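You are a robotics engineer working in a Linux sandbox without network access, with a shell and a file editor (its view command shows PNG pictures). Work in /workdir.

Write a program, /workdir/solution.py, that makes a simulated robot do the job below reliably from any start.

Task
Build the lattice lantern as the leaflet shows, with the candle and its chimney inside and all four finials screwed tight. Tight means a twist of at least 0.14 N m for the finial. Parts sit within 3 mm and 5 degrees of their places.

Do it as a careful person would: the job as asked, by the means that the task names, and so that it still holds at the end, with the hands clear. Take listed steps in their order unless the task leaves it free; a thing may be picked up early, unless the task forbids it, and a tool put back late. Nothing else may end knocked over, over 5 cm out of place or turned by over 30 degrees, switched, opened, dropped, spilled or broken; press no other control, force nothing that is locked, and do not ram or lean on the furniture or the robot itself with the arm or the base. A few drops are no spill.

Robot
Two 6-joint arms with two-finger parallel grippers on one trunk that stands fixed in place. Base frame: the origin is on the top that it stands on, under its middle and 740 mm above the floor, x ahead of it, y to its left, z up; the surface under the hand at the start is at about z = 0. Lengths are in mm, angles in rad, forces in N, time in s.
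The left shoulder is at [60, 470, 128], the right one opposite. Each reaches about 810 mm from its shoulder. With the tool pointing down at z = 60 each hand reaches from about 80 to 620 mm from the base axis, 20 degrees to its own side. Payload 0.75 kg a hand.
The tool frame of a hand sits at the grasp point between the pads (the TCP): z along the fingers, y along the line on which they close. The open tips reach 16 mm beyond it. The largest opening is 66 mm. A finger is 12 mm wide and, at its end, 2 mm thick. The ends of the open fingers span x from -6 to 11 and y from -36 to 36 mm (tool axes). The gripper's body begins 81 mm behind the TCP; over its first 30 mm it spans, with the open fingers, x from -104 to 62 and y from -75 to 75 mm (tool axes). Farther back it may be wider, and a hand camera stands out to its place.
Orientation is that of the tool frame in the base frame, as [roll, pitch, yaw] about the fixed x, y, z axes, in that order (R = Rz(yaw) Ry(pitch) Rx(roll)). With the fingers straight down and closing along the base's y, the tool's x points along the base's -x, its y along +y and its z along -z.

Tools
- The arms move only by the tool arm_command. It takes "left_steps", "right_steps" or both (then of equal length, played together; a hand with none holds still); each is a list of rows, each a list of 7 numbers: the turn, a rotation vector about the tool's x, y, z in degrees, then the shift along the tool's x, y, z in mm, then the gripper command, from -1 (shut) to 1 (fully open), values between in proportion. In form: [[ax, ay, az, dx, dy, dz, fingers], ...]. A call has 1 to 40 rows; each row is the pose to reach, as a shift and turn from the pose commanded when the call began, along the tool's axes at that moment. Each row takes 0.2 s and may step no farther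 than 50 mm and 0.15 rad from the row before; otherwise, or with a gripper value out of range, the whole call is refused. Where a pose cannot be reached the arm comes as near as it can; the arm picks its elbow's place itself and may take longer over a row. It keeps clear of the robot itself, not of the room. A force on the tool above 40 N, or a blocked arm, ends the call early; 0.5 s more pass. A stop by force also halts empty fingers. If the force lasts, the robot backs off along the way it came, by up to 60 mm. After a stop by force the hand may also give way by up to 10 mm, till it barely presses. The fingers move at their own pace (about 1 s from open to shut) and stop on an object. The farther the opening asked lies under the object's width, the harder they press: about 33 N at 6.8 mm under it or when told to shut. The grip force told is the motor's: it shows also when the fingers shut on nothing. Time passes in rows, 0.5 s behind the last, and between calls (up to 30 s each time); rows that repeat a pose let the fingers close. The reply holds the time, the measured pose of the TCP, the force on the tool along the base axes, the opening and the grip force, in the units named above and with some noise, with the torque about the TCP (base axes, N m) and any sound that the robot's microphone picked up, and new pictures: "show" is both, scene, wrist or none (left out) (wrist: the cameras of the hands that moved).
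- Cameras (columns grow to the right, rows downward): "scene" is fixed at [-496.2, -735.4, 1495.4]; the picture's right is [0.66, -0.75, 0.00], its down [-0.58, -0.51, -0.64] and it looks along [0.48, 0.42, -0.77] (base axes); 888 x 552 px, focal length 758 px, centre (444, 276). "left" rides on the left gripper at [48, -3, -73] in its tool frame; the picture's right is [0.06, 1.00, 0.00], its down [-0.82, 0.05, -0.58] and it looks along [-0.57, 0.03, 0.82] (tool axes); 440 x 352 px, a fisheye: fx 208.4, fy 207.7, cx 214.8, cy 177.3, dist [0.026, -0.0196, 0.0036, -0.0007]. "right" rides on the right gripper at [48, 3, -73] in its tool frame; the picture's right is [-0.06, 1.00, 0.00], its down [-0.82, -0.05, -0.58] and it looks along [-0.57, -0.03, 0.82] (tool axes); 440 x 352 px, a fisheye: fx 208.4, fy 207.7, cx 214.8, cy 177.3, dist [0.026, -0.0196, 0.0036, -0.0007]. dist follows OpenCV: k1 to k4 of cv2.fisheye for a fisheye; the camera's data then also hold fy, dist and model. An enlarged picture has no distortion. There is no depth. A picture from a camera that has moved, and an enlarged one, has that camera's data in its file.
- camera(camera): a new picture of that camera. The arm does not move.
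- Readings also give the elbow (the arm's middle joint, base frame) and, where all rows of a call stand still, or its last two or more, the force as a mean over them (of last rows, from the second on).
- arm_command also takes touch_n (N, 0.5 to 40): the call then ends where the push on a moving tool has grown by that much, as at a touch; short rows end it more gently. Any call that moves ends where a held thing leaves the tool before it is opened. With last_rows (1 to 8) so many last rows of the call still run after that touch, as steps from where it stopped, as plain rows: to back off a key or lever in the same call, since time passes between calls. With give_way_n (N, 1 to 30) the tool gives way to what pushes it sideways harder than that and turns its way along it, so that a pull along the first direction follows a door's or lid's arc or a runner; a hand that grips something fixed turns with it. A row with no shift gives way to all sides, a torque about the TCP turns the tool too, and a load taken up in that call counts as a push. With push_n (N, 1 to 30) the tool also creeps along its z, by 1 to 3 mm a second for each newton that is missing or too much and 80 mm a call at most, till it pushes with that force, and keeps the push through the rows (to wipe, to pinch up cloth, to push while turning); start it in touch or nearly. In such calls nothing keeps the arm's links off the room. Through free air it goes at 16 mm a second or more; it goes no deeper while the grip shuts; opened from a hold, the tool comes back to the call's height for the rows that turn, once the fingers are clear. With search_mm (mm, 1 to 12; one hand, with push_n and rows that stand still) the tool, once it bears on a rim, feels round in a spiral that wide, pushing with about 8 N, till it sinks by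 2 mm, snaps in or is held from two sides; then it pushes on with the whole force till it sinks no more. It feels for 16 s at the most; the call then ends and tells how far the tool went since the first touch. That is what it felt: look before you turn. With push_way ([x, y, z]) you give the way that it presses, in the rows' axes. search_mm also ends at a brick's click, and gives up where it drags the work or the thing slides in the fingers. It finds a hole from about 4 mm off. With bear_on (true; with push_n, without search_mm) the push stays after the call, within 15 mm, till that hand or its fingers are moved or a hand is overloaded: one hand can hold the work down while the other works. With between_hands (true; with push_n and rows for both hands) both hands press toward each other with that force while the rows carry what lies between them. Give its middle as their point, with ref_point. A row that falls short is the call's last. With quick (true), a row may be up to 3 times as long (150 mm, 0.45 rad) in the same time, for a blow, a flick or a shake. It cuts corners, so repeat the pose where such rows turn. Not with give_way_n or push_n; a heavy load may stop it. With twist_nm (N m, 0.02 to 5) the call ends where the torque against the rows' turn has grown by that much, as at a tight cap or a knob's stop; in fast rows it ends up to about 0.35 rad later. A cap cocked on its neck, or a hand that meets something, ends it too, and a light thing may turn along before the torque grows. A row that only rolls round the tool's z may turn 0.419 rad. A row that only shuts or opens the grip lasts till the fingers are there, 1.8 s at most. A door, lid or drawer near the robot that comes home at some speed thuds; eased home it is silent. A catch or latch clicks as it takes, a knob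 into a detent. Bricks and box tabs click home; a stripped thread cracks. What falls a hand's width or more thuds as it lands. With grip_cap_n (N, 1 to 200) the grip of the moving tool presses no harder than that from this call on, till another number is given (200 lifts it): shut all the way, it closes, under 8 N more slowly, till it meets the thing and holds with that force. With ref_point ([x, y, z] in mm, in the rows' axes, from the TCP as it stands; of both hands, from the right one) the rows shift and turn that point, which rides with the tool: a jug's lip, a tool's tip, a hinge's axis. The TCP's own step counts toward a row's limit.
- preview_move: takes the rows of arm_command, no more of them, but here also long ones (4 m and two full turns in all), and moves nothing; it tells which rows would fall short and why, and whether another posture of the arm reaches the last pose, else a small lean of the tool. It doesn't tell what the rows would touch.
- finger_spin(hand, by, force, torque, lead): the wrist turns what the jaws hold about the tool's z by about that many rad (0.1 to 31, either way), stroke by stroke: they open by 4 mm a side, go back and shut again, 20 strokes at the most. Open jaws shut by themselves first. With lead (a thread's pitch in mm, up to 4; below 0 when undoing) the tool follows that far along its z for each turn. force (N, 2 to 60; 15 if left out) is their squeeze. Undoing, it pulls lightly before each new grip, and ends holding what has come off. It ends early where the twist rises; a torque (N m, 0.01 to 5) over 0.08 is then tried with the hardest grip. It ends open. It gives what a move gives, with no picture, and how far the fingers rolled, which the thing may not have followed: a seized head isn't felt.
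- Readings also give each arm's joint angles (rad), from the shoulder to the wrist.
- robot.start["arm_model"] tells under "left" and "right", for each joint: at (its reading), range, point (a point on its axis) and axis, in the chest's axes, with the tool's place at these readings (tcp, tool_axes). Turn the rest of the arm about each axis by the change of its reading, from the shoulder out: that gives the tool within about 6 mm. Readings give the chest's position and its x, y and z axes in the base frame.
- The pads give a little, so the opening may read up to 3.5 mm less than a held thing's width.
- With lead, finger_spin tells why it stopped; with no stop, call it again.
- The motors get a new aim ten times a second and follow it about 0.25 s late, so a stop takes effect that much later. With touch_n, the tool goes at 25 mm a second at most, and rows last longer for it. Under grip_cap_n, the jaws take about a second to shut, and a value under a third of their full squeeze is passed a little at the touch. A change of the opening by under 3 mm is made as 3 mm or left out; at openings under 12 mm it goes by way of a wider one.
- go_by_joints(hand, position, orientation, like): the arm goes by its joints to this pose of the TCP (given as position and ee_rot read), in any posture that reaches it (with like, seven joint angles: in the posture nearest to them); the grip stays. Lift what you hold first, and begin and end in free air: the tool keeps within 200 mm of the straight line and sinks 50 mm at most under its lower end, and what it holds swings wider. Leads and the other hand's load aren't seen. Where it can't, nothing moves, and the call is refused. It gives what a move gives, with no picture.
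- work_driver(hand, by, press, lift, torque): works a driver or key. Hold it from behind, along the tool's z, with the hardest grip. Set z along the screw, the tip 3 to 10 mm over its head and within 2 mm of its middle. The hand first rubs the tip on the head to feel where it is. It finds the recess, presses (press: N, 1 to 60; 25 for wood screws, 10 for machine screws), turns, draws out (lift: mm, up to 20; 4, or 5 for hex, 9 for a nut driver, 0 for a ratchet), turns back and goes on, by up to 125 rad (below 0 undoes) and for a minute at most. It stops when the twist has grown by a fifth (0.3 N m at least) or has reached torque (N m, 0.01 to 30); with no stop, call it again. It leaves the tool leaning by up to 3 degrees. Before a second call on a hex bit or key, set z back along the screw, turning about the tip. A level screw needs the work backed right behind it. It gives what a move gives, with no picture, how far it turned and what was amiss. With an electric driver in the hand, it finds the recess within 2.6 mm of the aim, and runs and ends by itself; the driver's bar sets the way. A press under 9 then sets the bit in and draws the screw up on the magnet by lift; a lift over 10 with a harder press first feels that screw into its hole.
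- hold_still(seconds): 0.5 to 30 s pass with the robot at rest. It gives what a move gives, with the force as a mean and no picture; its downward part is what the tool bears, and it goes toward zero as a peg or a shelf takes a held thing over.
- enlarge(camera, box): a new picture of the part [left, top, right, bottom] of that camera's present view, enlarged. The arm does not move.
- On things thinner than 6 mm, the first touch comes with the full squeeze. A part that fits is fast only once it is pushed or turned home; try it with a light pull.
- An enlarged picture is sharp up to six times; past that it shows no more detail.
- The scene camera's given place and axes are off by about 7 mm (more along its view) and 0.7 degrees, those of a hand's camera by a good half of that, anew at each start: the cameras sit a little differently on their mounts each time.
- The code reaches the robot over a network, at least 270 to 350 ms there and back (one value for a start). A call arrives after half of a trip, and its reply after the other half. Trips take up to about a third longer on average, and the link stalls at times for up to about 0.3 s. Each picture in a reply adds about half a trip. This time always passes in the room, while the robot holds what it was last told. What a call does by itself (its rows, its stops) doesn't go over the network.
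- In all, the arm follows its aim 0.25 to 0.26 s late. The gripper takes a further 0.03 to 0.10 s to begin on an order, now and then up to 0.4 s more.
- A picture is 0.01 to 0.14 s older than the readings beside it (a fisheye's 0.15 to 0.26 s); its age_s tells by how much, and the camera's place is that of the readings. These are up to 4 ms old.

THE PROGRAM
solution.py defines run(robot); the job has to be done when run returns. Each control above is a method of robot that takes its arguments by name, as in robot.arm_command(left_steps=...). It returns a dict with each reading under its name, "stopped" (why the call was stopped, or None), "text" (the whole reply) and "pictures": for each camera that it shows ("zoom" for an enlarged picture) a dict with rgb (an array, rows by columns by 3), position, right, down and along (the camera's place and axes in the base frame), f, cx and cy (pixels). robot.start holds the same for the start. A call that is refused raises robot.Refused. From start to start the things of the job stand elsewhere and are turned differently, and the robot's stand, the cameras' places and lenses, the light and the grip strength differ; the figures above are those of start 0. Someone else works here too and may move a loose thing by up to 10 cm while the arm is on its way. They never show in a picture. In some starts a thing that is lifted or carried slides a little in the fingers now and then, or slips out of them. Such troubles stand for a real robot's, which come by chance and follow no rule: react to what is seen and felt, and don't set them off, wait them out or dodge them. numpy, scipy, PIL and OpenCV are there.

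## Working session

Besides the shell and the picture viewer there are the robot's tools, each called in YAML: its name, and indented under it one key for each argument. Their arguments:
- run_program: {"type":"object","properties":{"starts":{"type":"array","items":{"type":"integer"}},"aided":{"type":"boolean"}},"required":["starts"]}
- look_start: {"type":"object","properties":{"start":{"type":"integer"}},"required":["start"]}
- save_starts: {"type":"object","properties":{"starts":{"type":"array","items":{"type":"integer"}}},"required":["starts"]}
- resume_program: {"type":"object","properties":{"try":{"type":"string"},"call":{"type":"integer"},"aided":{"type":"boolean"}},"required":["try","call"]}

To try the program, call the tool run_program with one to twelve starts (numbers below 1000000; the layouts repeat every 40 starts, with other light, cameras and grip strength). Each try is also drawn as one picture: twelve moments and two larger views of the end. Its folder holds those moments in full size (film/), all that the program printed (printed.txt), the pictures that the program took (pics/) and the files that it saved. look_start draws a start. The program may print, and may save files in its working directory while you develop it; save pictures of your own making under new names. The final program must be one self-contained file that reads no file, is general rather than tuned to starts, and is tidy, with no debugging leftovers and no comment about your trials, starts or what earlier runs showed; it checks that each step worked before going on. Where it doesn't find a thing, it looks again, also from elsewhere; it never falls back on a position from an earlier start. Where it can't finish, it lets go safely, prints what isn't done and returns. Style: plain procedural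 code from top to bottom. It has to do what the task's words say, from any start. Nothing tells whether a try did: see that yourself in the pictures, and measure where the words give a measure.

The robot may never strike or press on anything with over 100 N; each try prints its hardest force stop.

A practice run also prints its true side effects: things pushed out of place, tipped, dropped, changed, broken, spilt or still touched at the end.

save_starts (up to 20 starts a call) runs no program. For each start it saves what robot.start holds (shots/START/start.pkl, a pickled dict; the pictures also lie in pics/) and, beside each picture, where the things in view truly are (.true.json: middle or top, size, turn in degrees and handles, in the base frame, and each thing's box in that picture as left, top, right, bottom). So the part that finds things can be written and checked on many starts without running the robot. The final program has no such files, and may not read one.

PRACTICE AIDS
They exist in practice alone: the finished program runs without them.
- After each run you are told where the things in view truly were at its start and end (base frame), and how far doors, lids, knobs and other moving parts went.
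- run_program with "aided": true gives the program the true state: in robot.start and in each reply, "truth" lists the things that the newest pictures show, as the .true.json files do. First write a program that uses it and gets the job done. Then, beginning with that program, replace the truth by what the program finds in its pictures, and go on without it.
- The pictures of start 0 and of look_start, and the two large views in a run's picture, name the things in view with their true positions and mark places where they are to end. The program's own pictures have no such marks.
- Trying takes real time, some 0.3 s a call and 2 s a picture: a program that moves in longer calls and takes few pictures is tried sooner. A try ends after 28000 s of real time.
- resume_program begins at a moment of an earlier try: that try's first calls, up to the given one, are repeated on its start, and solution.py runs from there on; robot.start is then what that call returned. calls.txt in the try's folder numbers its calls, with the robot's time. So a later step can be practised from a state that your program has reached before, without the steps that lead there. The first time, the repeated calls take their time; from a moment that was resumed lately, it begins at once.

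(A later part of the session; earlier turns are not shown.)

run_program:
  starts: [41,65,69,48,49,51,54,60,45,42]

```text
start 41: the program ran to its end; ended at 3172 s after 1515 calls; force stops 0; side effects: none; picture: runs/026_start41/film.png
truly, at the start (base frame, mm): grooved post middle [380.0, 325.0, 75.0], turned -90.0 degrees; lattice panel middle [240.0, 295.0, 71.0], turned 0.0 degrees; grooved post middle [380.0, 270.0, 75.0], turned -90.0 degrees; lattice panel middle [240.0, 250.0, 71.0], turned 0.0 degrees; grooved post middle [380.0, 215.0, 75.0], turned -90.0 degrees; lattice panel middle [240.0, 205.0, 71.0], turned 0.0 degrees; grooved post middle [380.0, 160.0, 75.0], turned -90.0 degrees; lattice panel middle [240.0, 160.0, 71.0], turned 0.0 degrees; candle cup middle [140.0, -270.0, 17.0], turned 108.0 degrees; pillar candle middle [101.0, 5.0, 16.0], turned -90.0 degrees; chimney middle [199.0, -455.0, 26.0], turned 177.0 degrees; top frame middle [401.0, -168.0, 18.0], turned -19.0 degrees; copper hood middle [159.0, -149.0, 38.0], turned -71.0 degrees; finial middle [148.0, 133.0, 13.0], turned 169.0 degrees; finial middle [473.0, 170.0, 9.0], turned 60.0 degrees; finial middle [161.0, 79.0, 21.0], turned 133.0 degrees
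truly, at the end (base frame, mm): grooved post middle [326.0, -48.0, 90.0], turned -98.0 degrees; lattice panel middle [274.0, -41.0, 93.0], turned 173.0 degrees; grooved post middle [223.0, -34.0, 90.0], turned -97.0 degrees; lattice panel middle [333.0, 4.0, 93.0], turned 82.0 degrees; grooved post middle [340.0, 55.0, 90.0], turned -97.0 degrees; lattice panel middle [230.0, 17.0, 93.0], turned 82.0 degrees; grooved post middle [237.0, 69.0, 90.0], turned 83.0 degrees; lattice panel middle [288.0, 62.0, 93.0], turned 172.0 degrees; pillar candle middle [282.0, 11.0, 68.0], turned 126.0 degrees; top frame middle [281.0, 11.0, 159.0], turned 172.0 degrees; copper hood middle [282.0, 11.0, 184.0], turned -7.0 degrees; finial middle [236.0, 69.0, 180.0], turned 147.0 degrees; finial middle [340.0, 56.0, 180.0], turned 157.0 degrees; finial middle [326.0, -47.0, 180.0], turned 140.0 degrees; finial middle [223.0, -34.0, 180.0], turned 109.0 degrees
Trying again: the right arm fell short.
Trying again: the right arm fell short.
Trying again: the right arm fell short.
Trying again: the right arm fell short.
Trying again: the right arm fell short.
Trying again: the right arm fell short.
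Trying again: the right arm fell short.
The lantern is built and its finials are tight.

start 65: the program ran to its end; ended at 2650 s after 1252 calls; force stops 0; side effects: none; picture: runs/026_start65/film.png
truly, at the start (base frame, mm): grooved post middle [380.0, 325.0, 75.0], turned -90.0 degrees; lattice panel middle [240.0, 295.0, 71.0], turned 0.0 degrees; grooved post middle [380.0, 270.0, 75.0], turned -90.0 degrees; lattice panel middle [240.0, 250.0, 71.0], turned 0.0 degrees; grooved post middle [380.0, 215.0, 75.0], turned -90.0 degrees; lattice panel middle [240.0, 205.0, 71.0], turned 0.0 degrees; grooved post middle [380.0, 160.0, 75.0], turned -90.0 degrees; lattice panel middle [240.0, 160.0, 71.0], turned 0.0 degrees; candle cup middle [181.0, -135.0, 21.0], turned 3.0 degrees; pillar candle middle [114.0, -51.0, 16.0], turned 90.0 degrees; chimney middle [82.0, -261.0, 25.0], turned 89.0 degrees; top frame middle [360.0, -170.0, 18.0], turned -90.0 degrees; copper hood middle [409.0, -290.0, 38.0], turned -91.0 degrees; finial middle [167.0, 95.0, 21.0], turned -90.0 degrees; finial middle [215.0, -22.0, 21.0], turned -168.0 degrees; finial middle [247.0, -129.0, 21.0], turned 139.0 degrees
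truly, at the end (base frame, mm): grooved post middle [323.0, -43.0, 90.0], turned -92.0 degrees; lattice panel middle [325.0, 10.0, 93.0], turned 88.0 degrees; grooved post middle [220.0, -39.0, 90.0], turned -92.0 degrees; lattice panel middle [221.0, 13.0, 93.0], turned 88.0 degrees; grooved post middle [327.0, 62.0, 90.0], turned -92.0 degrees; lattice panel middle [275.0, 63.0, 93.0], turned 179.0 degrees; grooved post middle [223.0, 65.0, 90.0], turned -2.0 degrees; lattice panel middle [271.0, -41.0, 93.0], turned 178.0 degrees; candle cup middle [273.0, 11.0, 43.0], turned -107.0 degrees; pillar candle middle [273.0, 11.0, 68.0], turned -79.0 degrees; top frame middle [273.0, 11.0, 159.0], turned 178.0 degrees; copper hood middle [409.0, -290.0, 38.0], turned -91.0 degrees; finial middle [167.0, 95.0, 21.0], turned -90.0 degrees; finial middle [220.0, -39.0, 180.0], turned 89.0 degrees; finial middle [327.0, 62.0, 180.0], turned 33.0 degrees; finial middle [223.0, 65.0, 180.0], turned -72.0 degrees
Trying again: stopped in row 6 (left hand): the held thing left the tool; the commanded pose is now the measured one.
Trying again: stopped in row 6 (left hand): the held thing left the tool; the commanded pose is now the measured one.
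py", line 1827, in survey
    if CELL['surveys'] > 4: raise KeyboardInterrupt('dev survey cap')
                            ^^^^^^^^^^^^^^^^^^^^^^^^^^^^^^^^^^^^^^^^^
KeyboardInterrupt: dev survey cap

start 69: the program ran to its end; ended at 2613 s after 1162 calls; force stops 0; side effects: none; picture: runs/026_start69/film.png
truly, at the start (base frame, mm): grooved post middle [430.0, 275.0, 75.0], turned -90.0 degrees; lattice panel middle [290.0, 245.0, 71.0], turned 0.0 degrees; grooved post middle [430.0, 220.0, 75.0], turned -90.0 degrees; lattice panel middle [290.0, 200.0, 71.0], turned 0.0 degrees; grooved post middle [430.0, 165.0, 75.0], turned -90.0 degrees; lattice panel middle [290.0, 155.0, 71.0], turned 0.0 degrees; grooved post middle [430.0, 110.0, 75.0], turned -90.0 degrees; lattice panel middle [290.0, 110.0, 71.0], turned 0.0 degrees; candle cup middle [284.0, -220.0, 21.0], turned -156.0 degrees; pillar candle middle [233.0, -330.0, 42.0], turned 168.0 degrees; chimney middle [276.0, -496.0, 25.0], turned -3.0 degrees; top frame middle [410.0, -220.0, 18.0], turned -90.0 degrees; copper hood middle [397.0, -422.0, 37.0], turned -62.0 degrees; finial middle [253.0, 292.0, 21.0], turned 99.0 degrees; finial middle [220.0, -209.0, 21.0], turned 87.0 degrees; finial middle [245.0, 28.0, 21.0], turned 75.0 degrees
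truly, at the end (base frame, mm): grooved post middle [223.0, -46.0, 91.0], turned -96.0 degrees; lattice panel middle [275.0, -49.0, 93.0], turned -4.0 degrees; grooved post middle [334.0, 52.0, 91.0], turned -94.0 degrees; lattice panel middle [330.0, 0.0, 93.0], turned 86.0 degrees; grooved post middle [230.0, 58.0, 91.0], turned -93.0 degrees; lattice panel middle [227.0, 7.0, 93.0], turned 86.0 degrees; grooved post middle [327.0, -53.0, 91.0], turned -92.0 degrees; lattice panel middle [283.0, 55.0, 93.0], turned 176.0 degrees; candle cup middle [278.0, 3.0, 43.0], turned -110.0 degrees; pillar candle middle [278.0, 3.0, 68.0], turned -143.0 degrees; chimney middle [279.0, 4.0, 91.0], turned -139.0 degrees; top frame middle [279.0, 3.0, 159.0], turned -94.0 degrees; copper hood middle [397.0, -424.0, 37.0], turned -63.0 degrees; finial middle [253.0, 292.0, 21.0], turned 99.0 degrees; finial middle [220.0, -209.0, 21.0], turned 87.0 degrees; finial middle [113.0, -177.0, 9.0], turned -68.0 degrees
Trying again: the post sticks.
Trying again: the finial is not where it was.
Trying again: the finial is not where it was.
Trying again: the finial is not where it was.
Trying again: the finial is not where it was.
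Trying again: the finial is not where it was.
Trying again: the finial is not where it was.
Trying again: the finial is not where it was.
Trying again: the finial is not where it was.
Trying again: the finial is not where it was.
py", line 1827, in survey
    if CELL['surveys'] > 4: raise KeyboardInterrupt('dev survey cap')
                            ^^^^^^^^^^^^^^^^^^^^^^^^^^^^^^^^^^^^^^^^^
KeyboardInterrupt: dev survey cap

start 48: the program ran to its end; ended at 3017 s after 1401 calls; force stops 0; side effects: none; picture: runs/026_start48/film.png
truly, at the start (base frame, mm): grooved post middle [430.0, 325.0, 75.0], turned -90.0 degrees; lattice panel middle [290.0, 295.0, 71.0], turned 0.0 degrees; grooved post middle [430.0, 270.0, 75.0], turned -90.0 degrees; lattice panel middle [290.0, 250.0, 71.0], turned 0.0 degrees; grooved post middle [430.0, 215.0, 75.0], turned -90.0 degrees; lattice panel middle [290.0, 205.0, 71.0], turned 0.0 degrees; grooved post middle [430.0, 160.0, 75.0], turned -90.0 degrees; lattice panel middle [290.0, 160.0, 71.0], turned 0.0 degrees; candle cup middle [199.0, -143.0, 19.0], turned -128.0 degrees; pillar candle middle [487.0, -279.0, 42.0], turned 55.0 degrees; chimney middle [231.0, -238.0, 65.0], turned -147.0 degrees; top frame middle [410.0, -170.0, 18.0], turned -90.0 degrees; copper hood middle [407.0, -382.0, 35.0], turned -110.0 degrees; finial middle [213.0, 270.0, 21.0], turned 128.0 degrees; finial middle [191.0, 130.0, 12.0], turned -163.0 degrees; finial middle [280.0, -98.0, 21.0], turned 163.0 degrees
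truly, at the end (base frame, mm): grooved post middle [326.0, -51.0, 90.0], turned -89.0 degrees; lattice panel middle [273.0, -50.0, 93.0], turned 178.0 degrees; grooved post middle [222.0, -49.0, 90.0], turned -90.0 degrees; lattice panel middle [326.0, 1.0, 93.0], turned 89.0 degrees; grooved post middle [327.0, 53.0, 90.0], turned -91.0 degrees; lattice panel middle [222.0, 3.0, 93.0], turned -91.0 degrees; grooved post middle [224.0, 55.0, 90.0], turned -91.0 degrees; lattice panel middle [275.0, 53.0, 93.0], turned 179.0 degrees; candle cup middle [275.0, 2.0, 43.0], turned -41.0 degrees; chimney middle [276.0, 3.0, 91.0], turned -54.0 degrees; top frame middle [275.0, 2.0, 159.0], turned -91.0 degrees; copper hood middle [275.0, 2.0, 184.0], turned 89.0 degrees; finial middle [328.0, 53.0, 180.0], turned 17.0 degrees; finial middle [326.0, -51.0, 180.0], turned 171.0 degrees; finial middle [222.0, -49.0, 180.0], turned 76.0 degrees; finial middle [224.0, 55.0, 180.0], turned 75.0 degrees
Trying again: stopped in row 6 (left hand): the held thing left the tool; the commanded pose is now the measured one.
Trying again: the finial is not where it was.
The lantern is built and its finials are tight.

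start 49: the program ran to its end; ended at 2820 s after 1384 calls; force stops 0; side effects: none; picture: runs/026_start49/film.png
truly, at the start (base frame, mm): grooved post middle [380.0, 325.0, 75.0], turned -90.0 degrees; lattice panel middle [240.0, 295.0, 71.0], turned 0.0 degrees; grooved post middle [380.0, 270.0, 75.0], turned -90.0 degrees; lattice panel middle [240.0, 250.0, 71.0], turned 0.0 degrees; grooved post middle [380.0, 215.0, 75.0], turned -90.0 degrees; lattice panel middle [240.0, 205.0, 71.0], turned 0.0 degrees; grooved post middle [380.0, 160.0, 75.0], turned -90.0 degrees; lattice panel middle [240.0, 160.0, 71.0], turned 0.0 degrees; candle cup middle [165.0, -201.0, 21.0], turned -152.0 degrees; pillar candle middle [254.0, -236.0, 42.0], turned -14.0 degrees; chimney middle [242.0, -315.0, 65.0], turned -70.0 degrees; top frame middle [405.0, -175.0, 18.0], turned -84.0 degrees; copper hood middle [359.0, -351.0, 38.0], turned 40.0 degrees; finial middle [129.0, -296.0, 9.0], turned 70.0 degrees; finial middle [140.0, 260.0, 12.0], turned -168.0 degrees; finial middle [161.0, -4.0, 21.0], turned 150.0 degrees
truly, at the end (base frame, mm): grooved post middle [345.0, -48.0, 90.0], turned -92.0 degrees; lattice panel middle [345.0, 4.0, 93.0], turned 90.0 degrees; grooved post middle [241.0, -48.0, 90.0], turned -91.0 degrees; lattice panel middle [293.0, -48.0, 93.0], turned -180.0 degrees; grooved post middle [345.0, 56.0, 90.0], turned -90.0 degrees; lattice panel middle [242.0, 4.0, 93.0], turned 90.0 degrees; grooved post middle [241.0, 56.0, 90.0], turned 1.0 degrees; lattice panel middle [293.0, 56.0, 93.0], turned 180.0 degrees; pillar candle middle [293.0, 4.0, 68.0], turned 153.0 degrees; top frame middle [293.0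, 5.0, 159.0], turned 90.0 degrees; copper hood middle [293.0, 5.0, 184.0], turned -90.0 degrees; finial middle [241.0, 56.0, 180.0], turned -48.0 degrees; finial middle [241.0, -48.0, 180.0], turned -115.0 degrees; finial middle [345.0, 56.0, 180.0], turned 99.0 degrees; finial middle [345.0, -48.0, 180.0], turned 68.0 degrees
Trying again: the post sticks.
Trying again: the finial is not where it was.
The lantern is built and its finials are tight.

start 51: the program ran to its end; ended at 1648 s after 733 calls; force stops 0; side effects: none; picture: runs/026_start51/film.png
truly, at the start (base frame, mm): grooved post middle [380.0, 275.0, 75.0], turned -90.0 degrees; lattice panel middle [240.0, 245.0, 71.0], turned 0.0 degrees; grooved post middle [380.0, 220.0, 75.0], turned -90.0 degrees; lattice panel middle [240.0, 200.0, 71.0], turned 0.0 degrees; grooved post middle [380.0, 165.0, 75.0], turned -90.0 degrees; lattice panel middle [240.0, 155.0, 71.0], turned 0.0 degrees; grooved post middle [380.0, 110.0, 75.0], turned -90.0 degrees; lattice panel middle [240.0, 110.0, 71.0], turned 0.0 degrees; candle cup middle [197.0, -190.0, 21.0], turned 28.0 degrees; pillar candle middle [225.0, -411.0, 42.0], turned -113.0 degrees; chimney middle [168.0, -343.0, 65.0], turned -14.0 degrees; top frame middle [360.0, -220.0, 18.0], turned -90.0 degrees; copper hood middle [341.0, -413.0, 38.0], turned -85.0 degrees; finial middle [245.0, 76.0, 21.0], turned 149.0 degrees; finial middle [426.0, 96.0, 21.0], turned 31.0 degrees; finial middle [241.0, -349.0, 21.0], turned 162.0 degrees
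truly, at the end (base frame, mm): grooved post middle [322.0, -41.0, 91.0], turned -86.0 degrees; lattice panel middle [240.0, 245.0, 71.0], turned 0.0 degrees; grooved post middle [218.0, -49.0, 91.0], turned -85.0 degrees; lattice panel middle [240.0, 200.0, 71.0], turned 0.0 degrees; grooved post middle [179.0, 23.0, 41.0], turned 4.0 degrees; lattice panel middle [240.0, 155.0, 71.0], turned 0.0 degrees; grooved post middle [314.0, 63.0, 91.0], turned -85.0 degrees; lattice panel middle [240.0, 110.0, 71.0], turned 0.0 degrees; candle cup middle [266.0, 8.0, 43.0], turned -103.0 degrees; pillar candle middle [266.0, 7.0, 68.0], turned 162.0 degrees; chimney middle [268.0, 7.0, 91.0], turned 172.0 degrees; top frame middle [360.0, -220.0, 18.0], turned -90.0 degrees; copper hood middle [341.0, -413.0, 38.0], turned -85.0 degrees; finial middle [115.0, -86.0, 9.0], turned -80.0 degrees; finial middle [426.0, 96.0, 21.0], turned 31.0 degrees; finial middle [241.0, -349.0, 21.0], turned 162.0 degrees
Trying again: the post sticks.
Trying again: the post is not where it was.
py", line 1827, in survey
    if CELL['surveys'] > 4: raise KeyboardInterrupt('dev survey cap')
                            ^^^^^^^^^^^^^^^^^^^^^^^^^^^^^^^^^^^^^^^^^
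KeyboardInterrupt: dev survey cap

start 54: the program ran to its end; ended at 2601 s after 1267 calls; force stops 0; side effects: none; picture: runs/026_start54/film.png
truly, at the start (base frame, mm): grooved post middle [430.0, 275.0, 75.0], turned -90.0 degrees; lattice panel middle [290.0, 245.0, 71.0], turned 0.0 degrees; grooved post middle [430.0, 220.0, 75.0], turned -90.0 degrees; lattice panel middle [290.0, 200.0, 71.0], turned 0.0 degrees; grooved post middle [430.0, 165.0, 75.0], turned -90.0 degrees; lattice panel middle [290.0, 155.0, 71.0], turned 0.0 degrees; grooved post middle [430.0, 110.0, 75.0], turned -90.0 degrees; lattice panel middle [290.0, 110.0, 71.0], turned 0.0 degrees; candle cup middle [270.0, -190.0, 21.0], turned -90.0 degrees; pillar candle middle [229.0, -254.0, 42.0], turned -69.0 degrees; chimney middle [232.0, -398.0, 65.0], turned 101.0 degrees; top frame middle [410.0, -220.0, 18.0], turned -90.0 degrees; copper hood middle [448.0, -357.0, 38.0], turned 57.0 degrees; finial middle [290.0, -258.0, 21.0], turned -48.0 degrees; finial middle [221.0, -81.0, 21.0], turned -147.0 degrees; finial middle [195.0, 74.0, 9.0], turned 138.0 degrees
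truly, at the end (base frame, mm): grooved post middle [333.0, -41.0, 90.0], turned -94.0 degrees; lattice panel middle [280.0, -38.0, 93.0], turned 177.0 degrees; grooved post middle [228.0, -36.0, 90.0], turned -93.0 degrees; lattice panel middle [336.0, 11.0, 93.0], turned 87.0 degrees; grooved post middle [338.0, 62.0, 90.0], turned -93.0 degrees; lattice panel middle [232.0, 16.0, 93.0], turned 87.0 degrees; grooved post middle [234.0, 68.0, 90.0], turned -93.0 degrees; lattice panel middle [286.0, 65.0, 93.0], turned 177.0 degrees; candle cup middle [284.0, 14.0, 43.0], turned 132.0 degrees; pillar candle middle [284.0, 14.0, 68.0], turned -35.0 degrees; chimney middle [284.0, 14.0, 91.0], turned -64.0 degrees; top frame middle [284.0, 14.0, 159.0], turned 177.0 degrees; copper hood middle [448.0, -357.0, 38.0], turned 57.0 degrees; finial middle [234.0, 68.0, 180.0], turned 7.0 degrees; finial middle [229.0, -35.0, 180.0], turned 74.0 degrees; finial middle [195.0, 74.0, 9.0], turned 138.0 degrees
py", line 1827, in survey
    if CELL['surveys'] > 4: raise KeyboardInterrupt('dev survey cap')
                            ^^^^^^^^^^^^^^^^^^^^^^^^^^^^^^^^^^^^^^^^^
KeyboardInterrupt: dev survey cap

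start 60: the program ran to its end; ended at 890 s after 391 calls; force stops 19, the hardest at 49 N; side effects: none; picture: runs/026_start60/film.png
truly, at the start (base frame, mm): grooved post middle [380.0, 325.0, 75.0], turned -90.0 degrees; lattice panel middle [240.0, 295.0, 71.0], turned 0.0 degrees; grooved post middle [380.0, 270.0, 75.0], turned -90.0 degrees; lattice panel middle [240.0, 250.0, 71.0], turned 0.0 degrees; grooved post middle [380.0, 215.0, 75.0], turned -90.0 degrees; lattice panel middle [240.0, 205.0, 71.0], turned 0.0 degrees; grooved post middle [380.0, 160.0, 75.0], turned -90.0 degrees; lattice panel middle [240.0, 160.0, 71.0], turned 0.0 degrees; candle cup middle [165.0, -111.0, 21.0], turned 179.0 degrees; pillar candle middle [244.0, -98.0, 42.0], turned 175.0 degrees; chimney middle [227.0, -354.0, 65.0], turned 101.0 degrees; top frame middle [382.0, -199.0, 18.0], turned 54.0 degrees; copper hood middle [422.0, -375.0, 36.0], turned -69.0 degrees; finial middle [213.0, 85.0, 21.0], turned -133.0 degrees; finial middle [126.0, 260.0, 9.0], turned -144.0 degrees; finial middle [150.0, 136.0, 13.0], turned -167.0 degrees
truly, at the end (base frame, mm): grooved post middle [380.0, 325.0, 75.0], turned -90.0 degrees; lattice panel middle [240.0, 295.0, 71.0], turned 0.0 degrees; grooved post middle [380.0, 270.0, 75.0], turned -90.0 degrees; lattice panel middle [240.0, 250.0, 71.0], turned 0.0 degrees; grooved post middle [380.0, 215.0, 75.0], turned -90.0 degrees; lattice panel middle [240.0, 205.0, 71.0], turned 0.0 degrees; grooved post middle [380.0, 160.0, 75.0], turned -90.0 degrees; lattice panel middle [248.0, 156.0, 71.0], turned 0.0 degrees; candle cup middle [165.0, -111.0, 21.0], turned 179.0 degrees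; pillar candle middle [188.0, -48.0, 42.0], turned 169.0 degrees; chimney middle [227.0, -354.0, 65.0], turned 101.0 degrees; top frame middle [382.0, -199.0, 18.0], turned 54.0 degrees; copper hood middle [422.0, -376.0, 36.0], turned -69.0 degrees; finial middle [213.0, 85.0, 21.0], turned -133.0 degrees; finial middle [126.0, 260.0, 9.0], turned -144.0 degrees; finial middle [150.0, 136.0, 13.0], turned -168.0 degrees
 pose is now the measured one.
Trying again: stopped in row 8 (left hand): the force on the tool passed its limit at 41 N (the readings are from after the stop); the commanded pose is now the measured one.
Trying again: stopped in row 6 (left hand): the force on the tool passed its limit at 46 N (the readings are from after the stop); the commanded pose is now the measured one.
Trying again: stopped in row 5 (left hand): the force on the tool passed its limit at 45 N (the readings are from after the stop); the commanded pose is now the measured one.
Trying again: stopped in row 6 (left hand): the force on the tool passed its limit at 42 N (the readings are from after the stop); the commanded pose is now the measured one.
Trying again: stopped in row 8 (left hand): the force on the tool passed its limit at 40 N (the readings are from after the stop); the commanded pose is now the measured one.
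Trying again: stopped in row 6 (left hand): the force on the tool passed its limit at 47 N (the readings are from after the stop); the commanded pose is now the measured one.
Trying again: stopped in row 5 (left hand): the force on the tool passed its limit at 47 N (the readings are from after the stop); the commanded pose is now the measured one.
Trying again: stopped in row 8 (left hand): the force on the tool passed its limit at 47 N (the readings are from after the stop); the commanded pose is now the measured one.
Trying again: stopped in row 8 (left hand): the force on the tool passed its limit at 46 N (the readings are from after the stop); the commanded pose is now the measured one.
Trying again: stopped in row 6 (left hand): the force on the tool passed its limit at 47 N (the readings are from after the stop); the commanded pose is now the measured one.
Trying again: stopped in row 5 (left hand): the force on the tool passed its limit at 44 N (the readings are from after the stop); the commanded pose is now the measured one.
Trying again: stopped in row 7 (left hand): the force on the tool passed its limit at 40 N (the readings are from after the stop); the commanded pose is now the measured one.
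Trying again: stopped in row 6 (left hand): the force on the tool passed its limit at 49 N (the readings are from after the stop); the commanded pose is now the measured one.
Giving up: it did not work in many tries. Not done: drawing the base near, cup, candle, chimney, post, post, post, post, panel, panel, panel, panel, frame, finial, finial, finial, finial, hood.

start 45: the program ran to its end; ended at 3426 s after 1608 calls; force stops 0; side effects: none; picture: runs/026_start45/film.png
truly, at the start (base frame, mm): grooved post middle [430.0, 275.0, 75.0], turned -90.0 degrees; lattice panel middle [290.0, 245.0, 71.0], turned 0.0 degrees; grooved post middle [430.0, 220.0, 75.0], turned -90.0 degrees; lattice panel middle [290.0, 200.0, 71.0], turned 0.0 degrees; grooved post middle [430.0, 165.0, 75.0], turned -90.0 degrees; lattice panel middle [290.0, 155.0, 71.0], turned 0.0 degrees; grooved post middle [430.0, 110.0, 75.0], turned -90.0 degrees; lattice panel middle [290.0, 110.0, 71.0], turned 0.0 degrees; candle cup middle [230.0, -166.0, 21.0], turned -113.0 degrees; pillar candle middle [238.0, -73.0, 42.0], turned -56.0 degrees; chimney middle [268.0, -283.0, 65.0], turned -91.0 degrees; top frame middle [448.0, -267.0, 18.0], turned 64.0 degrees; copper hood middle [395.0, -428.0, 35.0], turned -174.0 degrees; finial middle [237.0, 324.0, 21.0], turned 134.0 degrees; finial middle [190.0, -278.0, 12.0], turned -180.0 degrees; finial middle [186.0, -25.0, 9.0], turned 174.0 degrees
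truly, at the end (base frame, mm): grooved post middle [363.0, -28.0, 91.0], turned -87.0 degrees; lattice panel middle [311.0, -29.0, 93.0], turned -180.0 degrees; grooved post middle [259.0, -30.0, 91.0], turned -89.0 degrees; lattice panel middle [327.0, -177.0, 15.0], turned 1.0 degrees; grooved post middle [361.0, 76.0, 91.0], turned -87.0 degrees; lattice panel middle [283.0, 187.0, 33.0], turned 5.0 degrees; grooved post middle [257.0, 74.0, 91.0], turned 2.0 degrees; lattice panel middle [290.0, 114.0, 71.0], turned 0.0 degrees; candle cup middle [310.0, 23.0, 43.0], turned -82.0 degrees; pillar candle middle [310.0, 24.0, 68.0], turned -61.0 degrees; chimney middle [310.0, 23.0, 91.0], turned 98.0 degrees; top frame middle [448.0, -267.0, 18.0], turned 64.0 degrees; copper hood middle [395.0, -436.0, 34.0], turned 180.0 degrees; finial middle [237.0, 325.0, 21.0], turned 134.0 degrees; finial middle [186.0, -286.0, 9.0], turned -118.0 degrees; finial middle [151.0, -222.0, 9.0], turned -63.0 degrees
Trying again: the panel has moved too far in the fingers.
Trying again: the panel does not go in.
Trying again: the panel does not go in.
Trying again: the panel has moved too far in the fingers.
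Trying again: the fingers missed the panel.
Trying again: the left hand does not reach that far.
Trying again: stopped in row 6 (left hand): the held thing left the tool; the commanded pose is now the measured one.
py", line 1827, in survey
    if CELL['surveys'] > 4: raise KeyboardInterrupt('dev survey cap')
                            ^^^^^^^^^^^^^^^^^^^^^^^^^^^^^^^^^^^^^^^^^
KeyboardInterrupt: dev survey cap

start 42: the program ran to its end; ended at 2695 s after 1241 calls; force stops 0; side effects: none; picture: runs/026_start42/film.png
truly, at the start (base frame, mm): grooved post middle [380.0, 325.0, 75.0], turned -90.0 degrees; lattice panel middle [240.0, 295.0, 71.0], turned 0.0 degrees; grooved post middle [380.0, 270.0, 75.0], turned -90.0 degrees; lattice panel middle [240.0, 250.0, 71.0], turned 0.0 degrees; grooved post middle [380.0, 215.0, 75.0], turned -90.0 degrees; lattice panel middle [240.0, 205.0, 71.0], turned 0.0 degrees; grooved post middle [380.0, 160.0, 75.0], turned -90.0 degrees; lattice panel middle [240.0, 160.0, 71.0], turned 0.0 degrees; candle cup middle [201.0, -238.0, 21.0], turned 59.0 degrees; pillar candle middle [347.0, -424.0, 16.0], turned -3.0 degrees; chimney middle [301.0, -295.0, 65.0], turned -114.0 degrees; top frame middle [336.0, -166.0, 18.0], turned 93.0 degrees; copper hood middle [435.0, -375.0, 36.0], turned -103.0 degrees; finial middle [188.0, -80.0, 21.0], turned -174.0 degrees; finial middle [205.0, 55.0, 21.0], turned -142.0 degrees; finial middle [138.0, 14.0, 9.0], turned -146.0 degrees
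truly, at the end (base frame, mm): grooved post middle [323.0, -42.0, 90.0], turned -95.0 degrees; lattice panel middle [272.0, -38.0, 93.0], turned 175.0 degrees; grooved post middle [219.0, -34.0, 90.0], turned -94.0 degrees; lattice panel middle [328.0, 10.0, 93.0], turned 86.0 degrees; grooved post middle [332.0, 62.0, 90.0], turned -95.0 degrees; lattice panel middle [223.0, 19.0, 93.0], turned 85.0 degrees; grooved post middle [228.0, 70.0, 90.0], turned 85.0 degrees; lattice panel middle [280.0, 66.0, 93.0], turned 175.0 degrees; candle cup middle [276.0, 14.0, 43.0], turned 121.0 degrees; pillar candle middle [276.0, 13.0, 68.0], turned 59.0 degrees; chimney middle [277.0, 13.0, 91.0], turned 67.0 degrees; top frame middle [276.0, 15.0, 159.0], turned 85.0 degrees; copper hood middle [277.0, 14.0, 184.0], turned 85.0 degrees; finial middle [323.0, -42.0, 180.0], turned 100.0 degrees; finial middle [332.0, 61.0, 180.0], turned -103.0 degrees; finial middle [220.0, -34.0, 180.0], turned -151.0 degrees
Trying again: stopped in row 3 (right hand): the held thing left the tool; the commanded pose is now the measured one.
The lantern is built and its finials are tight.
```

```bash
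cd /workdir && cat tools/ev.sh tools/dv.sh tools/show.py && for s in 41 65 69 48 49 51 54 60 45 42; do echo == $s; grep CHECKPOINT runs/026_start$s/dev.txt | tail -1; done
```

```text
#!/bin/bash
# tools/ev.sh RUN FROM TO [pattern]
/workdir/tools/dv.sh $1 ${W:-140} | sed 's/np.float64//g; s/lead \[[^]]*\]//; s/\(\.[0-9][0-9]\)[0-9]\+/\1/g' | awk -v a=$2 -v b=$3 '$1>=a && $1<=b' | grep -E "${4:-SURVEY|ID|WICK|PLAN|PLACE|RESULT|SETBACK|BASE|FAILED}" | uniq -f1
#!/bin/bash
cat /workdir/runs/$1/dev.txt | sed 's/  */ /g; s/\[ /[/g; s/ \]/]/g; s/-0\. /0 /g; s/-0\.\]/0]/g; s/\. / /g; s/\.\]/]/g; s/\b0\././g' | cut -c1-${2:-190}
# tools/show.py RUN call [call..]  -> overlays of the fits made at those calls
exec(open('/workdir/tools/env.py').read())
run=sys.argv[1]; F=loads(rundir(run)+'/fits.pkl'); ims=[]; L=[]
for c in sys.argv[2:]:
    f=[f for f in F if f['call']==int(c)][-1]
    for v in f['views'][:4]:
        V=reload_view(run,v); sc=520/V['rgb'].shape[0]; im=overlay(V,f['targets'] if not os.environ.get('RAW') else [],f['things'],sc)
        w=im.shape[1]; im=im[:,max(0,w//2-260):w//2+260]; ims.append(im); L.append('%s %s'%(v['camera'],v['call']))
sheet(ims,3 if len(ims)!=4 else 2,labels=L)
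== 41
1515 CHECKPOINT withdraw cpu 293 clock 3171.8 MB 268
== 65
1252 CHECKPOINT end cpu 296 clock 2649.4 MB 270
== 69
1162 CHECKPOINT end cpu 379 clock 2612.7 MB 276
== 48
1401 CHECKPOINT withdraw cpu 293 clock 3017.3 MB 274
== 49
1384 CHECKPOINT withdraw cpu 267 clock 2819.7 MB 270
== 51
733 CHECKPOINT end cpu 324 clock 1647.7 MB 266
== 54
1267 CHECKPOINT end cpu 318 clock 2600.8 MB 265
== 60
391 CHECKPOINT withdraw cpu 230 clock 890.1 MB 267
== 45
1608 CHECKPOINT end cpu 493 clock 3425.1 MB 268
== 42
1241 CHECKPOINT withdraw cpu 254 clock 2694.9 MB 265
```

```bash
cd /workdir && cat src/f_search.py src/e_look.py
```

```text
# ---------------------------------------------------------------- finding things

WORK_AREA = np.array([[50.0, -550.0], [570.0, 420.0]])
COUNTS = {"frame": 1, "hood": 1, "post": 4, "cup": 1, "candle": 1, "panel": 4, "chimney": 1, "finial": 4}
RACKS = {"post": ("peg", 55), "panel": ("holder", 45)}
TINTS = {"candle": (1, -1, 0), "finial": (0, 1, -1)}
RESTS = {  # the ways a thing can rest: its lean in degrees, the turn after which it looks the same, steps in that turn
    "base": [(0, 90, 24)], "frame": [(0, 90, 24)], "hood": [(0, 90, 15)], "cup": [(0, 360, 1)],
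    "candle": [(0, 360, 1), (90, 180, 18)], "chimney": [(0, 360, 1), (90, 180, 24)],
    "post": [(0, 90, 6), (90, 180, 36)], "panel": [(0, 180, 30)],
    "finial": [(0, 360, 1), (102, 360, 20), (140, 360, 12)]}


def ground(points):
    """The height of the table, or of the board where that lies under the points."""
    if "board" not in CELL:
        return np.full(len(points), 12.0)
    local = (points[:, :2] - CELL["board"]["T"][:2, 3]) @ CELL["board"]["T"][:2, :2]
    return 12.0 * np.all(np.abs(local) < SHAPES["board"]["corners"].max(0)[:2], 1)


def unexplained(view, known):
    """The pixels that show none of the known things, and are not on the picture's border."""
    free = np.pad(np.ones(view["rgb"].shape[:2], np.uint8)[2:, 2:], 1)
    for thing in known + view["robot"]:
        for body in SHAPES[thing["kind"]]["solids"]:
            points = apply(thing["T"], body["points"][:, :3])
            points = points[apply(inverse(view["T"]), points)[:, 2] > 20]
            if len(points) > 2 and points[:, 2].max() > 14 and thing["kind"] not in ("margin", "unknown"):
                hull = cv2.convexHull(project(view, points).round().astype(np.int32))
                cv2.polylines(cv2.fillConvexPoly(free, hull, 0), [hull], True, 0, 5)
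    return free > 0


def edge_maps(view, glass):
    """For eight directions, how much each pixel speaks for an edge, as an odd number."""
    size = 1 + 2 * max(1, round(1.3 * view["f"] / view["range"]))
    if glass not in view["maps"]:
        maps, floor, (dx, dy) = [], 2.5 + 0.04 * smooth(view["rgb"]).mean(2), gradients(view["rgb"], glass)
        for angle in np.arange(8) * np.pi / 8:
            cos, sin = float(np.cos(angle)), float(np.sin(angle))
            clean = np.maximum(length(dx * sin - dy * cos) - 1.5 * length(dx * cos + dy * sin) - 0.7, 0)
            maps.append(cv2.blur(cv2.dilate(clean / (clean + floor), np.ones((size, size))), (3, 3)))
        clutter = cv2.blur(sum(maps) / 8, (3 * size, 3 * size))
        view["maps"] = {glass: np.array([(100 * (edges - 0.6 * clutter) - 15).astype(np.int8) | 1 for edges in maps])}
    return view["maps"][glass]


def clues(view, kind, known):
    """The edges, and the small patches in the colour of this kind of thing, that no known thing accounts for."""
    free, colour = unexplained(view, known), np.zeros((1, 1), np.float32)
    if kind in TINTS:
        tint = np.log(smooth(view["rgb"]) + 12) @ np.float32(TINTS[kind])
        tinted = np.float32(free & (tint > np.percentile(np.append(tint[free], 0), 70) + 0.35))
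        near, wide = [cv2.blur(tinted, (1 + int(size * view["f"] / view["range"]),) * 2) for size in (24, 90)]
        colour = 0.7 * (near - wide)
    edges = edge_maps(view, kind == "chimney")
    edges *= free
    return edges, colour


def evidence(view, maps, colour, thing, shifts):
    """How much the view speaks for the thing after each of the small shifts, and how much of it is then in sight."""
    eye, middle = view["T"][:3, 3], middle_of(thing)
    points, ways = contour(thing, eye)
    few = np.arange(0, len(points), 1 + len(points) // 100)
    few = few[~hidden(eye, points[few], [thing])]
    pixels = project(view, points[few])
    strides = project(view, points[few] + ways[few]) - pixels
    bins = np.round(np.arctan2(strides[:, 1], strides[:, 0]) * 8 / np.pi).astype(np.int32) % 8
    cells, cell = np.unique(np.round((points[few] - middle) / (50, 50, 20)), axis=0, return_inverse=True)
    anchors = middle + cells[:, None] * (50, 50, 20)
    moved = project(view, anchors + shifts) - project(view, anchors)
    columns, rows = [np.clip(moved[..., k].round().astype(np.int32)[cell.ravel()] + pixels[:, k, None].round().astype(np.int32),
                             0, maps.shape[2 - k] - 1) for k in (0, 1)]
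    values = maps.take((bins[:, None] * maps.shape[1] + rows) * maps.shape[2] + columns)
    tint = sample(colour, project(view, middle + shifts)[None])[0]
    return [values.sum(0) / (100 * len(few) + 1) + tint, np.count_nonzero(values, 0) / (len(few) + 1)]


def resting_turns(kind):
    return [turn(z=np.radians((k - steps // 2) * period / steps)) @ turn(x=np.radians(lean))
            for lean, period, steps in RESTS[kind] for k in range(steps)]


def search(kind, views, known, centres, turns, pitch):
    """Poses of a thing that rests near one of the centres in one of the turns, the likeliest first."""
    grid = np.mgrid[-12 * pitch:12.5 * pitch:pitch, -12 * pitch:12.5 * pitch:pitch, 0:13:6].reshape(3, -1).T
    maps, found = [clues(view, kind, known) for view in views], []
    for centre, R in product(centres, turns):
        centred = pose(-middle_of({"kind": kind, "T": R})) @ R
        low = apply(centred, SHAPES[kind]["corners"]).min(0)
        levels = [ground(grid[:, :2] + centre + low[:2] * corner) for corner in CORNERS]
        shifts = grid[(grid[:, 2] >= np.min(levels, 0)) & (grid[:, 2] <= np.max(levels, 0))]
        thing = {"kind": kind, "T": shift(*centre, -low[2]) @ centred}
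        total = np.zeros((2, len(shifts)))
        for view, (edges, colour) in zip(views, maps):
            if length(view["focus"][:2] - centre) < 230 and inside(view, project(view, (*centre, -low[2])), -60):
                total += evidence(view, edges, colour, thing, shifts)
        scores = total[0] / (total[1] + 1)
        for _ in range(2):
            best = scores.argmax()
            found.append({"kind": kind, "T": pose(shifts[best]) @ thing["T"], "score": scores[best]})
            scores[length(shifts - shifts[best]) < 18] = -9
    return sorted(found, key=lambda guess: -guess["score"])


def distinct(guesses, count, apart):
    """The first few guesses that lie apart from all earlier ones."""
    chosen = []
    for guess in guesses:
        if len(chosen) < count and all(length(middle_of(guess) - middle_of(other)) > apart for other in chosen):
            chosen.append(guess)
    return chosen


def patches(area, size):
    """The middles of squares of that size that cover the area."""
    xs, ys = [along([low], [high], (high - low) / np.ceil((high - low) / size))[:, 0] for low, high in np.transpose(area)]
    return [(x, y) for y in ys for x in xs]


def unsure(views):
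    """Leave the views the small error that calibration does not take away."""
    return [freedom([view], [0.4] * 3 + [0.0015] * 3, view["focus"]) for view in views]


def refit(views, targets, frees, reaches, left_out=None):
    """Fit the targets among all known things, and leave the views where they were believed to be."""
    support = fit(views, targets, all_but(left_out), frees + unsure(views), reaches)
    for view in views:
        view["T"] = view["believed"]
    return support


def cast_about(views, targets, members, spread, about, axes=None):
    """Fit things that have moved farther than expected, from many poses round the believed one."""
    believed, basis, results = [member["T"] for member in members], freedom(members, spread, about, axes)["basis"], []
    random = np.random.default_rng(CELL["calls"])
    for count in range(30):
        step = basis @ random.normal(size=basis.shape[1]) * min(1, count / 5)
        displace(members, about, step)
        free = freedom(members, np.divide(spread, 2.5), about + step[:3], axes)
        results.append((refit(views, targets, [free], (12, 4, 1.5)), [member["T"] for member in members]))
        for member, T in zip(members, believed):
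            member["T"] = T
    support, poses = max(results, key=lambda result: result[0])
    for member, T in zip(members, poses):
        member.update(T=T, support=support)


def pin_down(guess, views):
    """The best fitting pose close to a guess, also among poses that lean over the board's edge."""
    kind, centre, random = guess["kind"], middle_of(guess), np.random.default_rng(CELL["calls"])
    views = [view for view in views if inside(view, project(view, centre), -20)]
    turns = resting_turns(kind) + [pose(axes=guess["T"][:3, :3])]
    if np.ptp(ground(around(guess, 8))) > 0:
        most = 0.9 if kind == "finial" else 0.45
        turns += [turn(*np.eye(3)[k % 2] * random.uniform(-most, most)) @ turns[random.integers(len(turns))]
                  for k in range(5 * len(turns) + 60)]
    guesses = search(kind, views, all_but(guess), [centre[:2]], turns, 1.2)[:5]
    for thing in guesses:
        free = freedom([thing], [1.5, 1.5, 1.5, 0.04, 0.04, 0.08], middle_of(thing))
        refit(views, [thing], [free], (3, 2, 1.5), guess)
    return max(guesses, key=lambda thing: thing["support"])


def end_for_end(thing):
    return thing["T"] @ shift(z=SHAPES[thing["kind"]]["corners"][:, 2].max()) @ turn(x=np.pi)


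def inspect(guess, views):
    """Look at a guess from close by; on a lying candle, also for the end that has the wick."""
    hand = "left" if middle_of(guess)[1] > 0 else "right"
    park(OTHER[hand])
    watch(hand, middle_of(guess), [ARMS[OTHER[hand]]["joints"]], (280, 420), (0.8, 1.5))
    close = snap(hand, around(guess, 30))
    thing = pin_down(guess, close + views)
    if thing["kind"] == "candle" and lean_of(thing["T"]) > 1:
        wicks = [{"kind": "wick", "T": T, "candle": T} for T in (thing["T"], end_for_end(thing))]
        for wick in wicks:
            fit(close + views, [wick], [thing], [freedom([wick], [0.7, 0.7, 0, 0, 0, 0])], (2,))
        thing["T"] = max(wicks, key=lambda wick: wick["support"])["candle"]
    return thing


def missing(kind):
    return COUNTS[kind] - sum(thing["kind"] == kind for thing in THINGS)


def has_room(thing):
    others = [other for other in THINGS if other["kind"] in RESTS]
    return gap([thing], bodies(others)) > -4 and all(length(middle_of(thing) - middle_of(other)) > 14 for other in others)


def is_sure(thing):
    return thing["support"] > (0.33 if thing["kind"] == "chimney" else 0.42)


def find_rack(kind, views):
    """Posts and panels stand in rows of four: take the run of places, through the clearest part, that fits best."""
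    stand, pitch = RACKS[kind]
    guesses = search(kind, views, THINGS, patches(WORK_AREA, 100), resting_turns(kind)[:RESTS[kind][0][2]], 4)
    clearest = max([pin_down(guess, views) for guess in distinct(guesses, 3, 22)], key=lambda thing: thing["support"])
    row = [{"kind": kind, "T": pose(k * pitch * CELL["board"]["T"][:3, 1]) @ clearest["T"]} for k in range(-3, 4)]
    supports = [refit(views, [thing], [freedom([thing], [1, 1, 1, 0.01, 0.01, 0.03], middle_of(thing))], (3, 2, 1.5))
                for thing in row]
    first = np.convolve(supports, np.ones(4), "valid").argmax()
    for thing in filter(is_sure, row[first:first + 4]):
        THINGS.extend([thing, {"kind": stand, "T": thing["T"]}])


def identify(kind, views, area):
    """Add to the known things those of a kind that the views show within the area."""
    guesses = search(kind, views, THINGS, patches(area, 100), resting_turns(kind), 4)
    for guess in distinct(guesses, missing(kind) + 3, 22):
        if not missing(kind) or guess["score"] < (0.22 if kind in TINTS else 0.1):
            break
        thing = pin_down(guess, views)
        if thing["support"] > 0.28 and has_room(thing):
            if thing["support"] < 0.5 or lean_of(thing["T"]) > 0.1 or kind == "finial":
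                thing = inspect(thing, views)
            if is_sure(thing) and has_room(thing):
                THINGS.append(thing)


def find_fixture(kind, views, xs, ys):
    """Find the board or the leaflet by its outline, from guesses at these distances from the base."""
    guesses = [{"kind": kind, "T": shift(*CELL["base"]["T"][:2, 3] + (x, y)), "support": 0} for x in xs for y in ys]
    for guess in guesses:
        if fit(views, [guess], THINGS, [freedom([guess], [18, 18, 0, 0, 0, 0.04])], (38, 10, 3)) > 0.4:
            break
    CELL[kind] = max(guesses, key=lambda guess: guess["support"])
    THINGS.append(CELL[kind])


def look_down(hand, target):
    obstacles = bodies(THINGS)
    choices = [joints for joints in viewpoints(hand, target, (330, 420), (0.9, 1.5), 1500)
               if gap(moving_parts(hand, joints), obstacles) >= 30]
    travel(hand, min(choices, key=lambda joints: abs(joints[5]) + abs(joints[3]) + 3 * tool_pose(hand, joints)[2, 2],
                     default=ARMS[hand]["joints"]))


def find_base():
    for hand in HANDS:
        look_down(hand, (340, 0, 0))
        for view in snap(hand, block(200, 500, -160, 160, 0, 100)):
            guesses = distinct(search("base", [view], [], patches([[200, -200], [500, 200]], 100), resting_turns("base"), 4), 3, 12)
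            for base in guesses:
                fit([view], [base], [], [freedom([base], [4, 4, 10, 0.04, 0.04, 0.04])], (22, 8, 3, 2))
            base = max(guesses, key=lambda guess: guess["support"])
            if base["support"] > 0.45:
                CELL["base"] = {"kind": "base", "T": shift(*base["T"][:2, 3], 12) @ turn(z=yaw_of(base["T"]))}
                return
        park(hand)
    raise Setback("the lantern's base is not to be seen")


def survey(area):
    """Pictures of an area, from the fixed camera and from the hands."""
    park_both()
    views = [view for x, y in patches(area, 270) for view in snap("scene", square(140, 30, x, y))]
    for x, y in patches(area, 200):
        hand = "left" if y > 0 else "right"
        park(OTHER[hand])
        look_down(hand, (x, y, 30))
        views += snap(hand, square(110, 40, x, y))
    return views


def look_for(kinds, areas):
    """Search one area after the other, with the hands kept high, till no thing of these kinds is missing."""
    park_both()
    THINGS[:] = all_but(UNKNOWN) + [UNKNOWN]
    try:
        for area in areas:
            views = survey(area) if any(map(missing, kinds)) else []
            if "board" not in CELL:
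                find_fixture("board", views, (-20, -80, 40), (0, -60, 60))
                find_fixture("leaflet", views, (205, 170, 240), (-115, -70, -160))
            for kind in kinds:
                if kind in RACKS and missing(kind) == 4:
                    find_rack(kind, views)
                if missing(kind):
                    identify(kind, views, area)
    finally:
        THINGS[:] = all_but(UNKNOWN)


def find_again(thing):
    """Search for a thing that has been moved or has fallen, first near the place where it last was."""
    if "seat" in thing:
        del thing.pop("seat")["part"]
    THINGS[:] = all_but(thing)
    centre = np.clip(middle_of(thing)[:2], WORK_AREA[0] + 100, WORK_AREA[1] - 100)
    look_for([thing["kind"]], [(centre - 130, centre + 130), WORK_AREA])


# ---------------------------------------------------------------- taking pictures

def camera_place(camera, joints=None):
    return CELL["scene"] if camera == "scene" else tool_pose(camera, joints) @ ARMS[camera]["mount"]


def lens_pixels(camera, T, points):
    """Where the points lie in a camera's whole picture, and which of them are in it."""
    lens, local = CELL["lenses"][camera], apply(inverse(T), points)
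    angle = np.arctan2(length(local[:, :2]), local[:, 2])
    if camera == "scene":
        radius = np.tan(angle)
    else:
        radius = angle * np.polyval([*lens["dist"][::-1], 1], angle ** 2)
    pixels = (lens["cx"], lens["cy"]) + lens["f"] * radius[:, None] * unit(local[:, :2])
    return pixels, (angle < 0.95) & np.all((pixels > 0) & (pixels < lens["rgb"].shape[1::-1]), 1)


def robot_parts():
    return [dict(part, shrink=-1.0) for hand in HANDS for part in arm_parts(hand)]


def snap(camera, points):
    """An enlarged picture round the points, as a list with one view, or with none where the camera misses them."""
    T, size = camera_place(camera), np.array(CELL["lenses"][camera]["rgb"].shape[1::-1])
    pixels, within = lens_pixels(camera, T, points)
    if not within.any():
        return []
    low, high = np.clip(pixels.min(0), 0, size), np.clip(pixels.max(0), 0, size)
    half = np.maximum((high - low) / 2, size[1] / 12)
    middle = np.clip((low + high) / 2, half, size - half)
    reply = CELL["robot"].enlarge(camera=camera, box=np.r_[middle - half, middle + half].round(1).tolist())
    CELL["calls"] += 1
    return [dict(make_view(reply["pictures"]["zoom"], T), robot=robot_parts(), camera=camera,
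                 believed=T, focus=np.mean(points, 0), range=length(np.mean(points, 0) - T[:3, 3]))]


def look_at(points, cameras):
    return [view for camera in cameras for view in snap(camera, points)]


def ball(centre, radius):
    return np.asarray(centre) + radius * unit(np.mgrid[-1:2, -1:2, -1:2].reshape(3, -1).T)


def middle_of(thing):
    corners = SHAPES[thing["kind"]]["corners"]
    return apply(thing["T"], (corners.min(0) + corners.max(0)) / 2)


def around(thing, margin):
    """Points that enclose a thing with a margin."""
    corners = apply(thing["T"], SHAPES[thing["kind"]]["corners"])
    return np.vstack([corners + margin * unit(corners - middle_of(thing)), middle_of(thing)])


def viewpoints(hand, target, distances, elevations, count=400):
    """Random postures from which the hand's camera sees target past its fingertips."""
    random = np.random.default_rng(CELL["calls"])
    for _ in range(count):
        T = (pose(target) @ turn(z=random.uniform(-np.pi, np.pi)) @ turn(y=np.pi / 2 + random.uniform(*elevations))
             @ turn(z=random.uniform(-np.pi, np.pi)) @ shift(z=-random.uniform(*distances)) @ turn(y=0.15)
             @ pose(-ARMS[hand]["mount"][:3, 3]))
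        joints = reach(hand, T, -0.05)
        if joints is not None and abs(joints[3]) < 1.7:
            yield joints


def comfort(joints):
    """Zero for a posture well within the arm's reach, and less near its limits."""
    return -30 * max(0, 1.0 - joints[2]) - 15 * max(0, 0.6 - joints[4]) - abs(joints[3]) ** 2 - 0.3 * abs(joints[5])


def watch(hand, focus, postures, distances=(150, 330), elevations=(0.3, 0.9)):
    """Bring an idle hand to where it has a free sight of the focus, clear of the other arm in these postures."""
    other = [part for joints in postures for part in moving_parts(OTHER[hand], joints)]
    obstacles, sights = bodies(THINGS + other), all_but(ARMS[OTHER[hand]]["held"]) + other[:4]
    first = unit((camera_place(OTHER[hand], postures[0])[:3, 3] - focus)[:2])

    def worth(joints):
        eye = camera_place(hand, joints)[:3, 3]
        room = gap(moving_parts(hand, joints), obstacles, 45)
        return (min(room - 45, 5 * (room - 30)) / 10 - 6 * hidden(eye, ball(focus, 25), sights).mean()
                + comfort(joints) / 3 - 2 * (unit((eye - focus)[:2]) @ first) ** 2 - length(eye - focus) / 60)

    travel(hand, max(viewpoints(hand, focus, distances, elevations, 1000), key=worth, default=ARMS[hand]["joints"]))


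# ---------------------------------------------------------------- calibration of arms and cameras on the lantern's base

ERRORS = np.r_[[7] * 3, [0.01] * 3, 0, 0.01, 0.01, 0.035, 0.035, 0.035, [4] * 3, [0.006] * 3]


def sighting(view, thing):
    """The camera's pose from a fitted thing, with a weight that tells how sure each part of that pose is."""
    edges = find_edges(view, thing, [thing], 1.5)
    slopes = edge_slopes(edges, freedom([view], [1] * 6, axes=thing["T"][:3, :3]))
    score = match(np.zeros((1, 6)), slopes, edges["offset"], edges["strength"], np.hypot(0.7, 0.25 * edges["scale"]))[0]
    doubt = np.linalg.inv(slopes.T * score * edges["weight"] @ slopes + 1e-3 * np.eye(6))
    doubt = 2 * doubt + np.diag([0.2] * 3 + [0.0007] * 3) ** 2
    return {"T": inverse(thing["T"]) @ view["T"], "weight": np.linalg.cholesky(np.linalg.inv(doubt)).T,
            "hand": view["camera"], "joints": ARMS[view["camera"]]["joints"], "of": thing["kind"]}


def adjust(sightings):
    """Find the base's place and each arm's stand, joint zeros and camera mount from the sightings that agree."""
    base = CELL["base"]
    guess = base["T"]

    def misfit(x):
        base["T"] = nudged(guess, np.array([40 * x[0], 40 * x[1], 0, 0, 0, 0.1 * x[2]]))
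        for (hand, arm), errors in zip(ARMS.items(), x[3:].reshape(2, -1) * ERRORS):
            arm.update(stand=nudged(SHOULDERS[hand], errors[:6]), zero=errors[6:12],
                       mount=nudged(arm["given mount"], errors[12:]))
        expected = [inverse(base["T"]) @ camera_place(s["hand"], s["joints"]) if s["of"] == "base"
                    else ARMS[s["hand"]]["mount"] for s in sightings]
        return np.concatenate([x] + [s["weight"] @ difference(s["T"], T) for s, T in zip(sightings, expected)])

    while sightings:
        best = least_squares(misfit, np.zeros(3 + 2 * len(ERRORS)), x_scale=100, ftol=1e-3).x
        misfits = length(misfit(best)[len(best):].reshape(-1, 6))
        if misfits.max() < 9:
            break
        sightings = [s for s, miss in zip(sightings, misfits) if miss < misfits.max()]
    return sightings


def calibrate():
    """Look at the base and at the fingertips from several postures, since the readings are millimetres off."""
    base, sightings = CELL["base"], []
    for hand in HANDS:
        obstacles = bodies(THINGS + arm_parts(OTHER[hand]))
        choices = [joints for joints in viewpoints(hand, middle_of(base), (280, 380), (0.8, 1.5), 1500)
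                   if gap(moving_parts(hand, joints), obstacles) >= 30]
        chosen = [min(choices, key=lambda joints: length(joints[3:] - (0, 1.3, 0)))]
        for _ in range(6):
            chosen.append(max(choices, key=lambda joints: length((chosen - joints) * (2, 1, 1, 1, 1.5, 0.8)).min()))
        for joints in sorted(chosen, key=lambda joints: joints[5]):
            travel(hand, joints)
            rough = sum(s["hand"] == hand and s["of"] == "base" for s in sightings) < 2
            for view in snap(hand, around(base, 40 if rough else 12)):
                if rough:
                    fit([view], [base], [], [freedom([view], [12, 12, 8, 0.035, 0.035, 0.035])], (45, 12, 4))
                if fit([view], [base], [], [freedom([view], [4, 4, 4, 0.025, 0.025, 0.025], middle_of(base))],
                       (12, 4, 2, 1.5)) > 0.35:
                    sightings.append(sighting(view, base))
            tips = {"kind": "finger tips", "T": tool_pose(hand)}
            for view in snap(hand, apply(tips["T"], block(-10, 20, -48, 48, 0, 20))) if rough else []:
                view["robot"] = []
                if fit([view], [tips], [], [freedom([view], [4, 4, 4, 0.005, 0.005, 0.005])], (12, 3, 1.5)) > 0.45:
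                    sightings.append(sighting(view, tips))
            agreed = adjust(sightings)
        if sum(s["hand"] == hand for s in agreed) < 5:
            raise Setback(f"the {hand} camera did not make out the base")
        park(hand)
    for view in snap("scene", around(base, 45)):
        fit([view], [base], [], [freedom([view], [15, 15, 15, 0.012, 0.012, 0.012], middle_of(base))], (45, 10, 3))
        fit([view], [base], [], [freedom([view], [8, 8, 8, 0.01, 0.01, 0.01], middle_of(base))], (20, 6, 2, 1.5))
        CELL["scene"] = view["T"]
```

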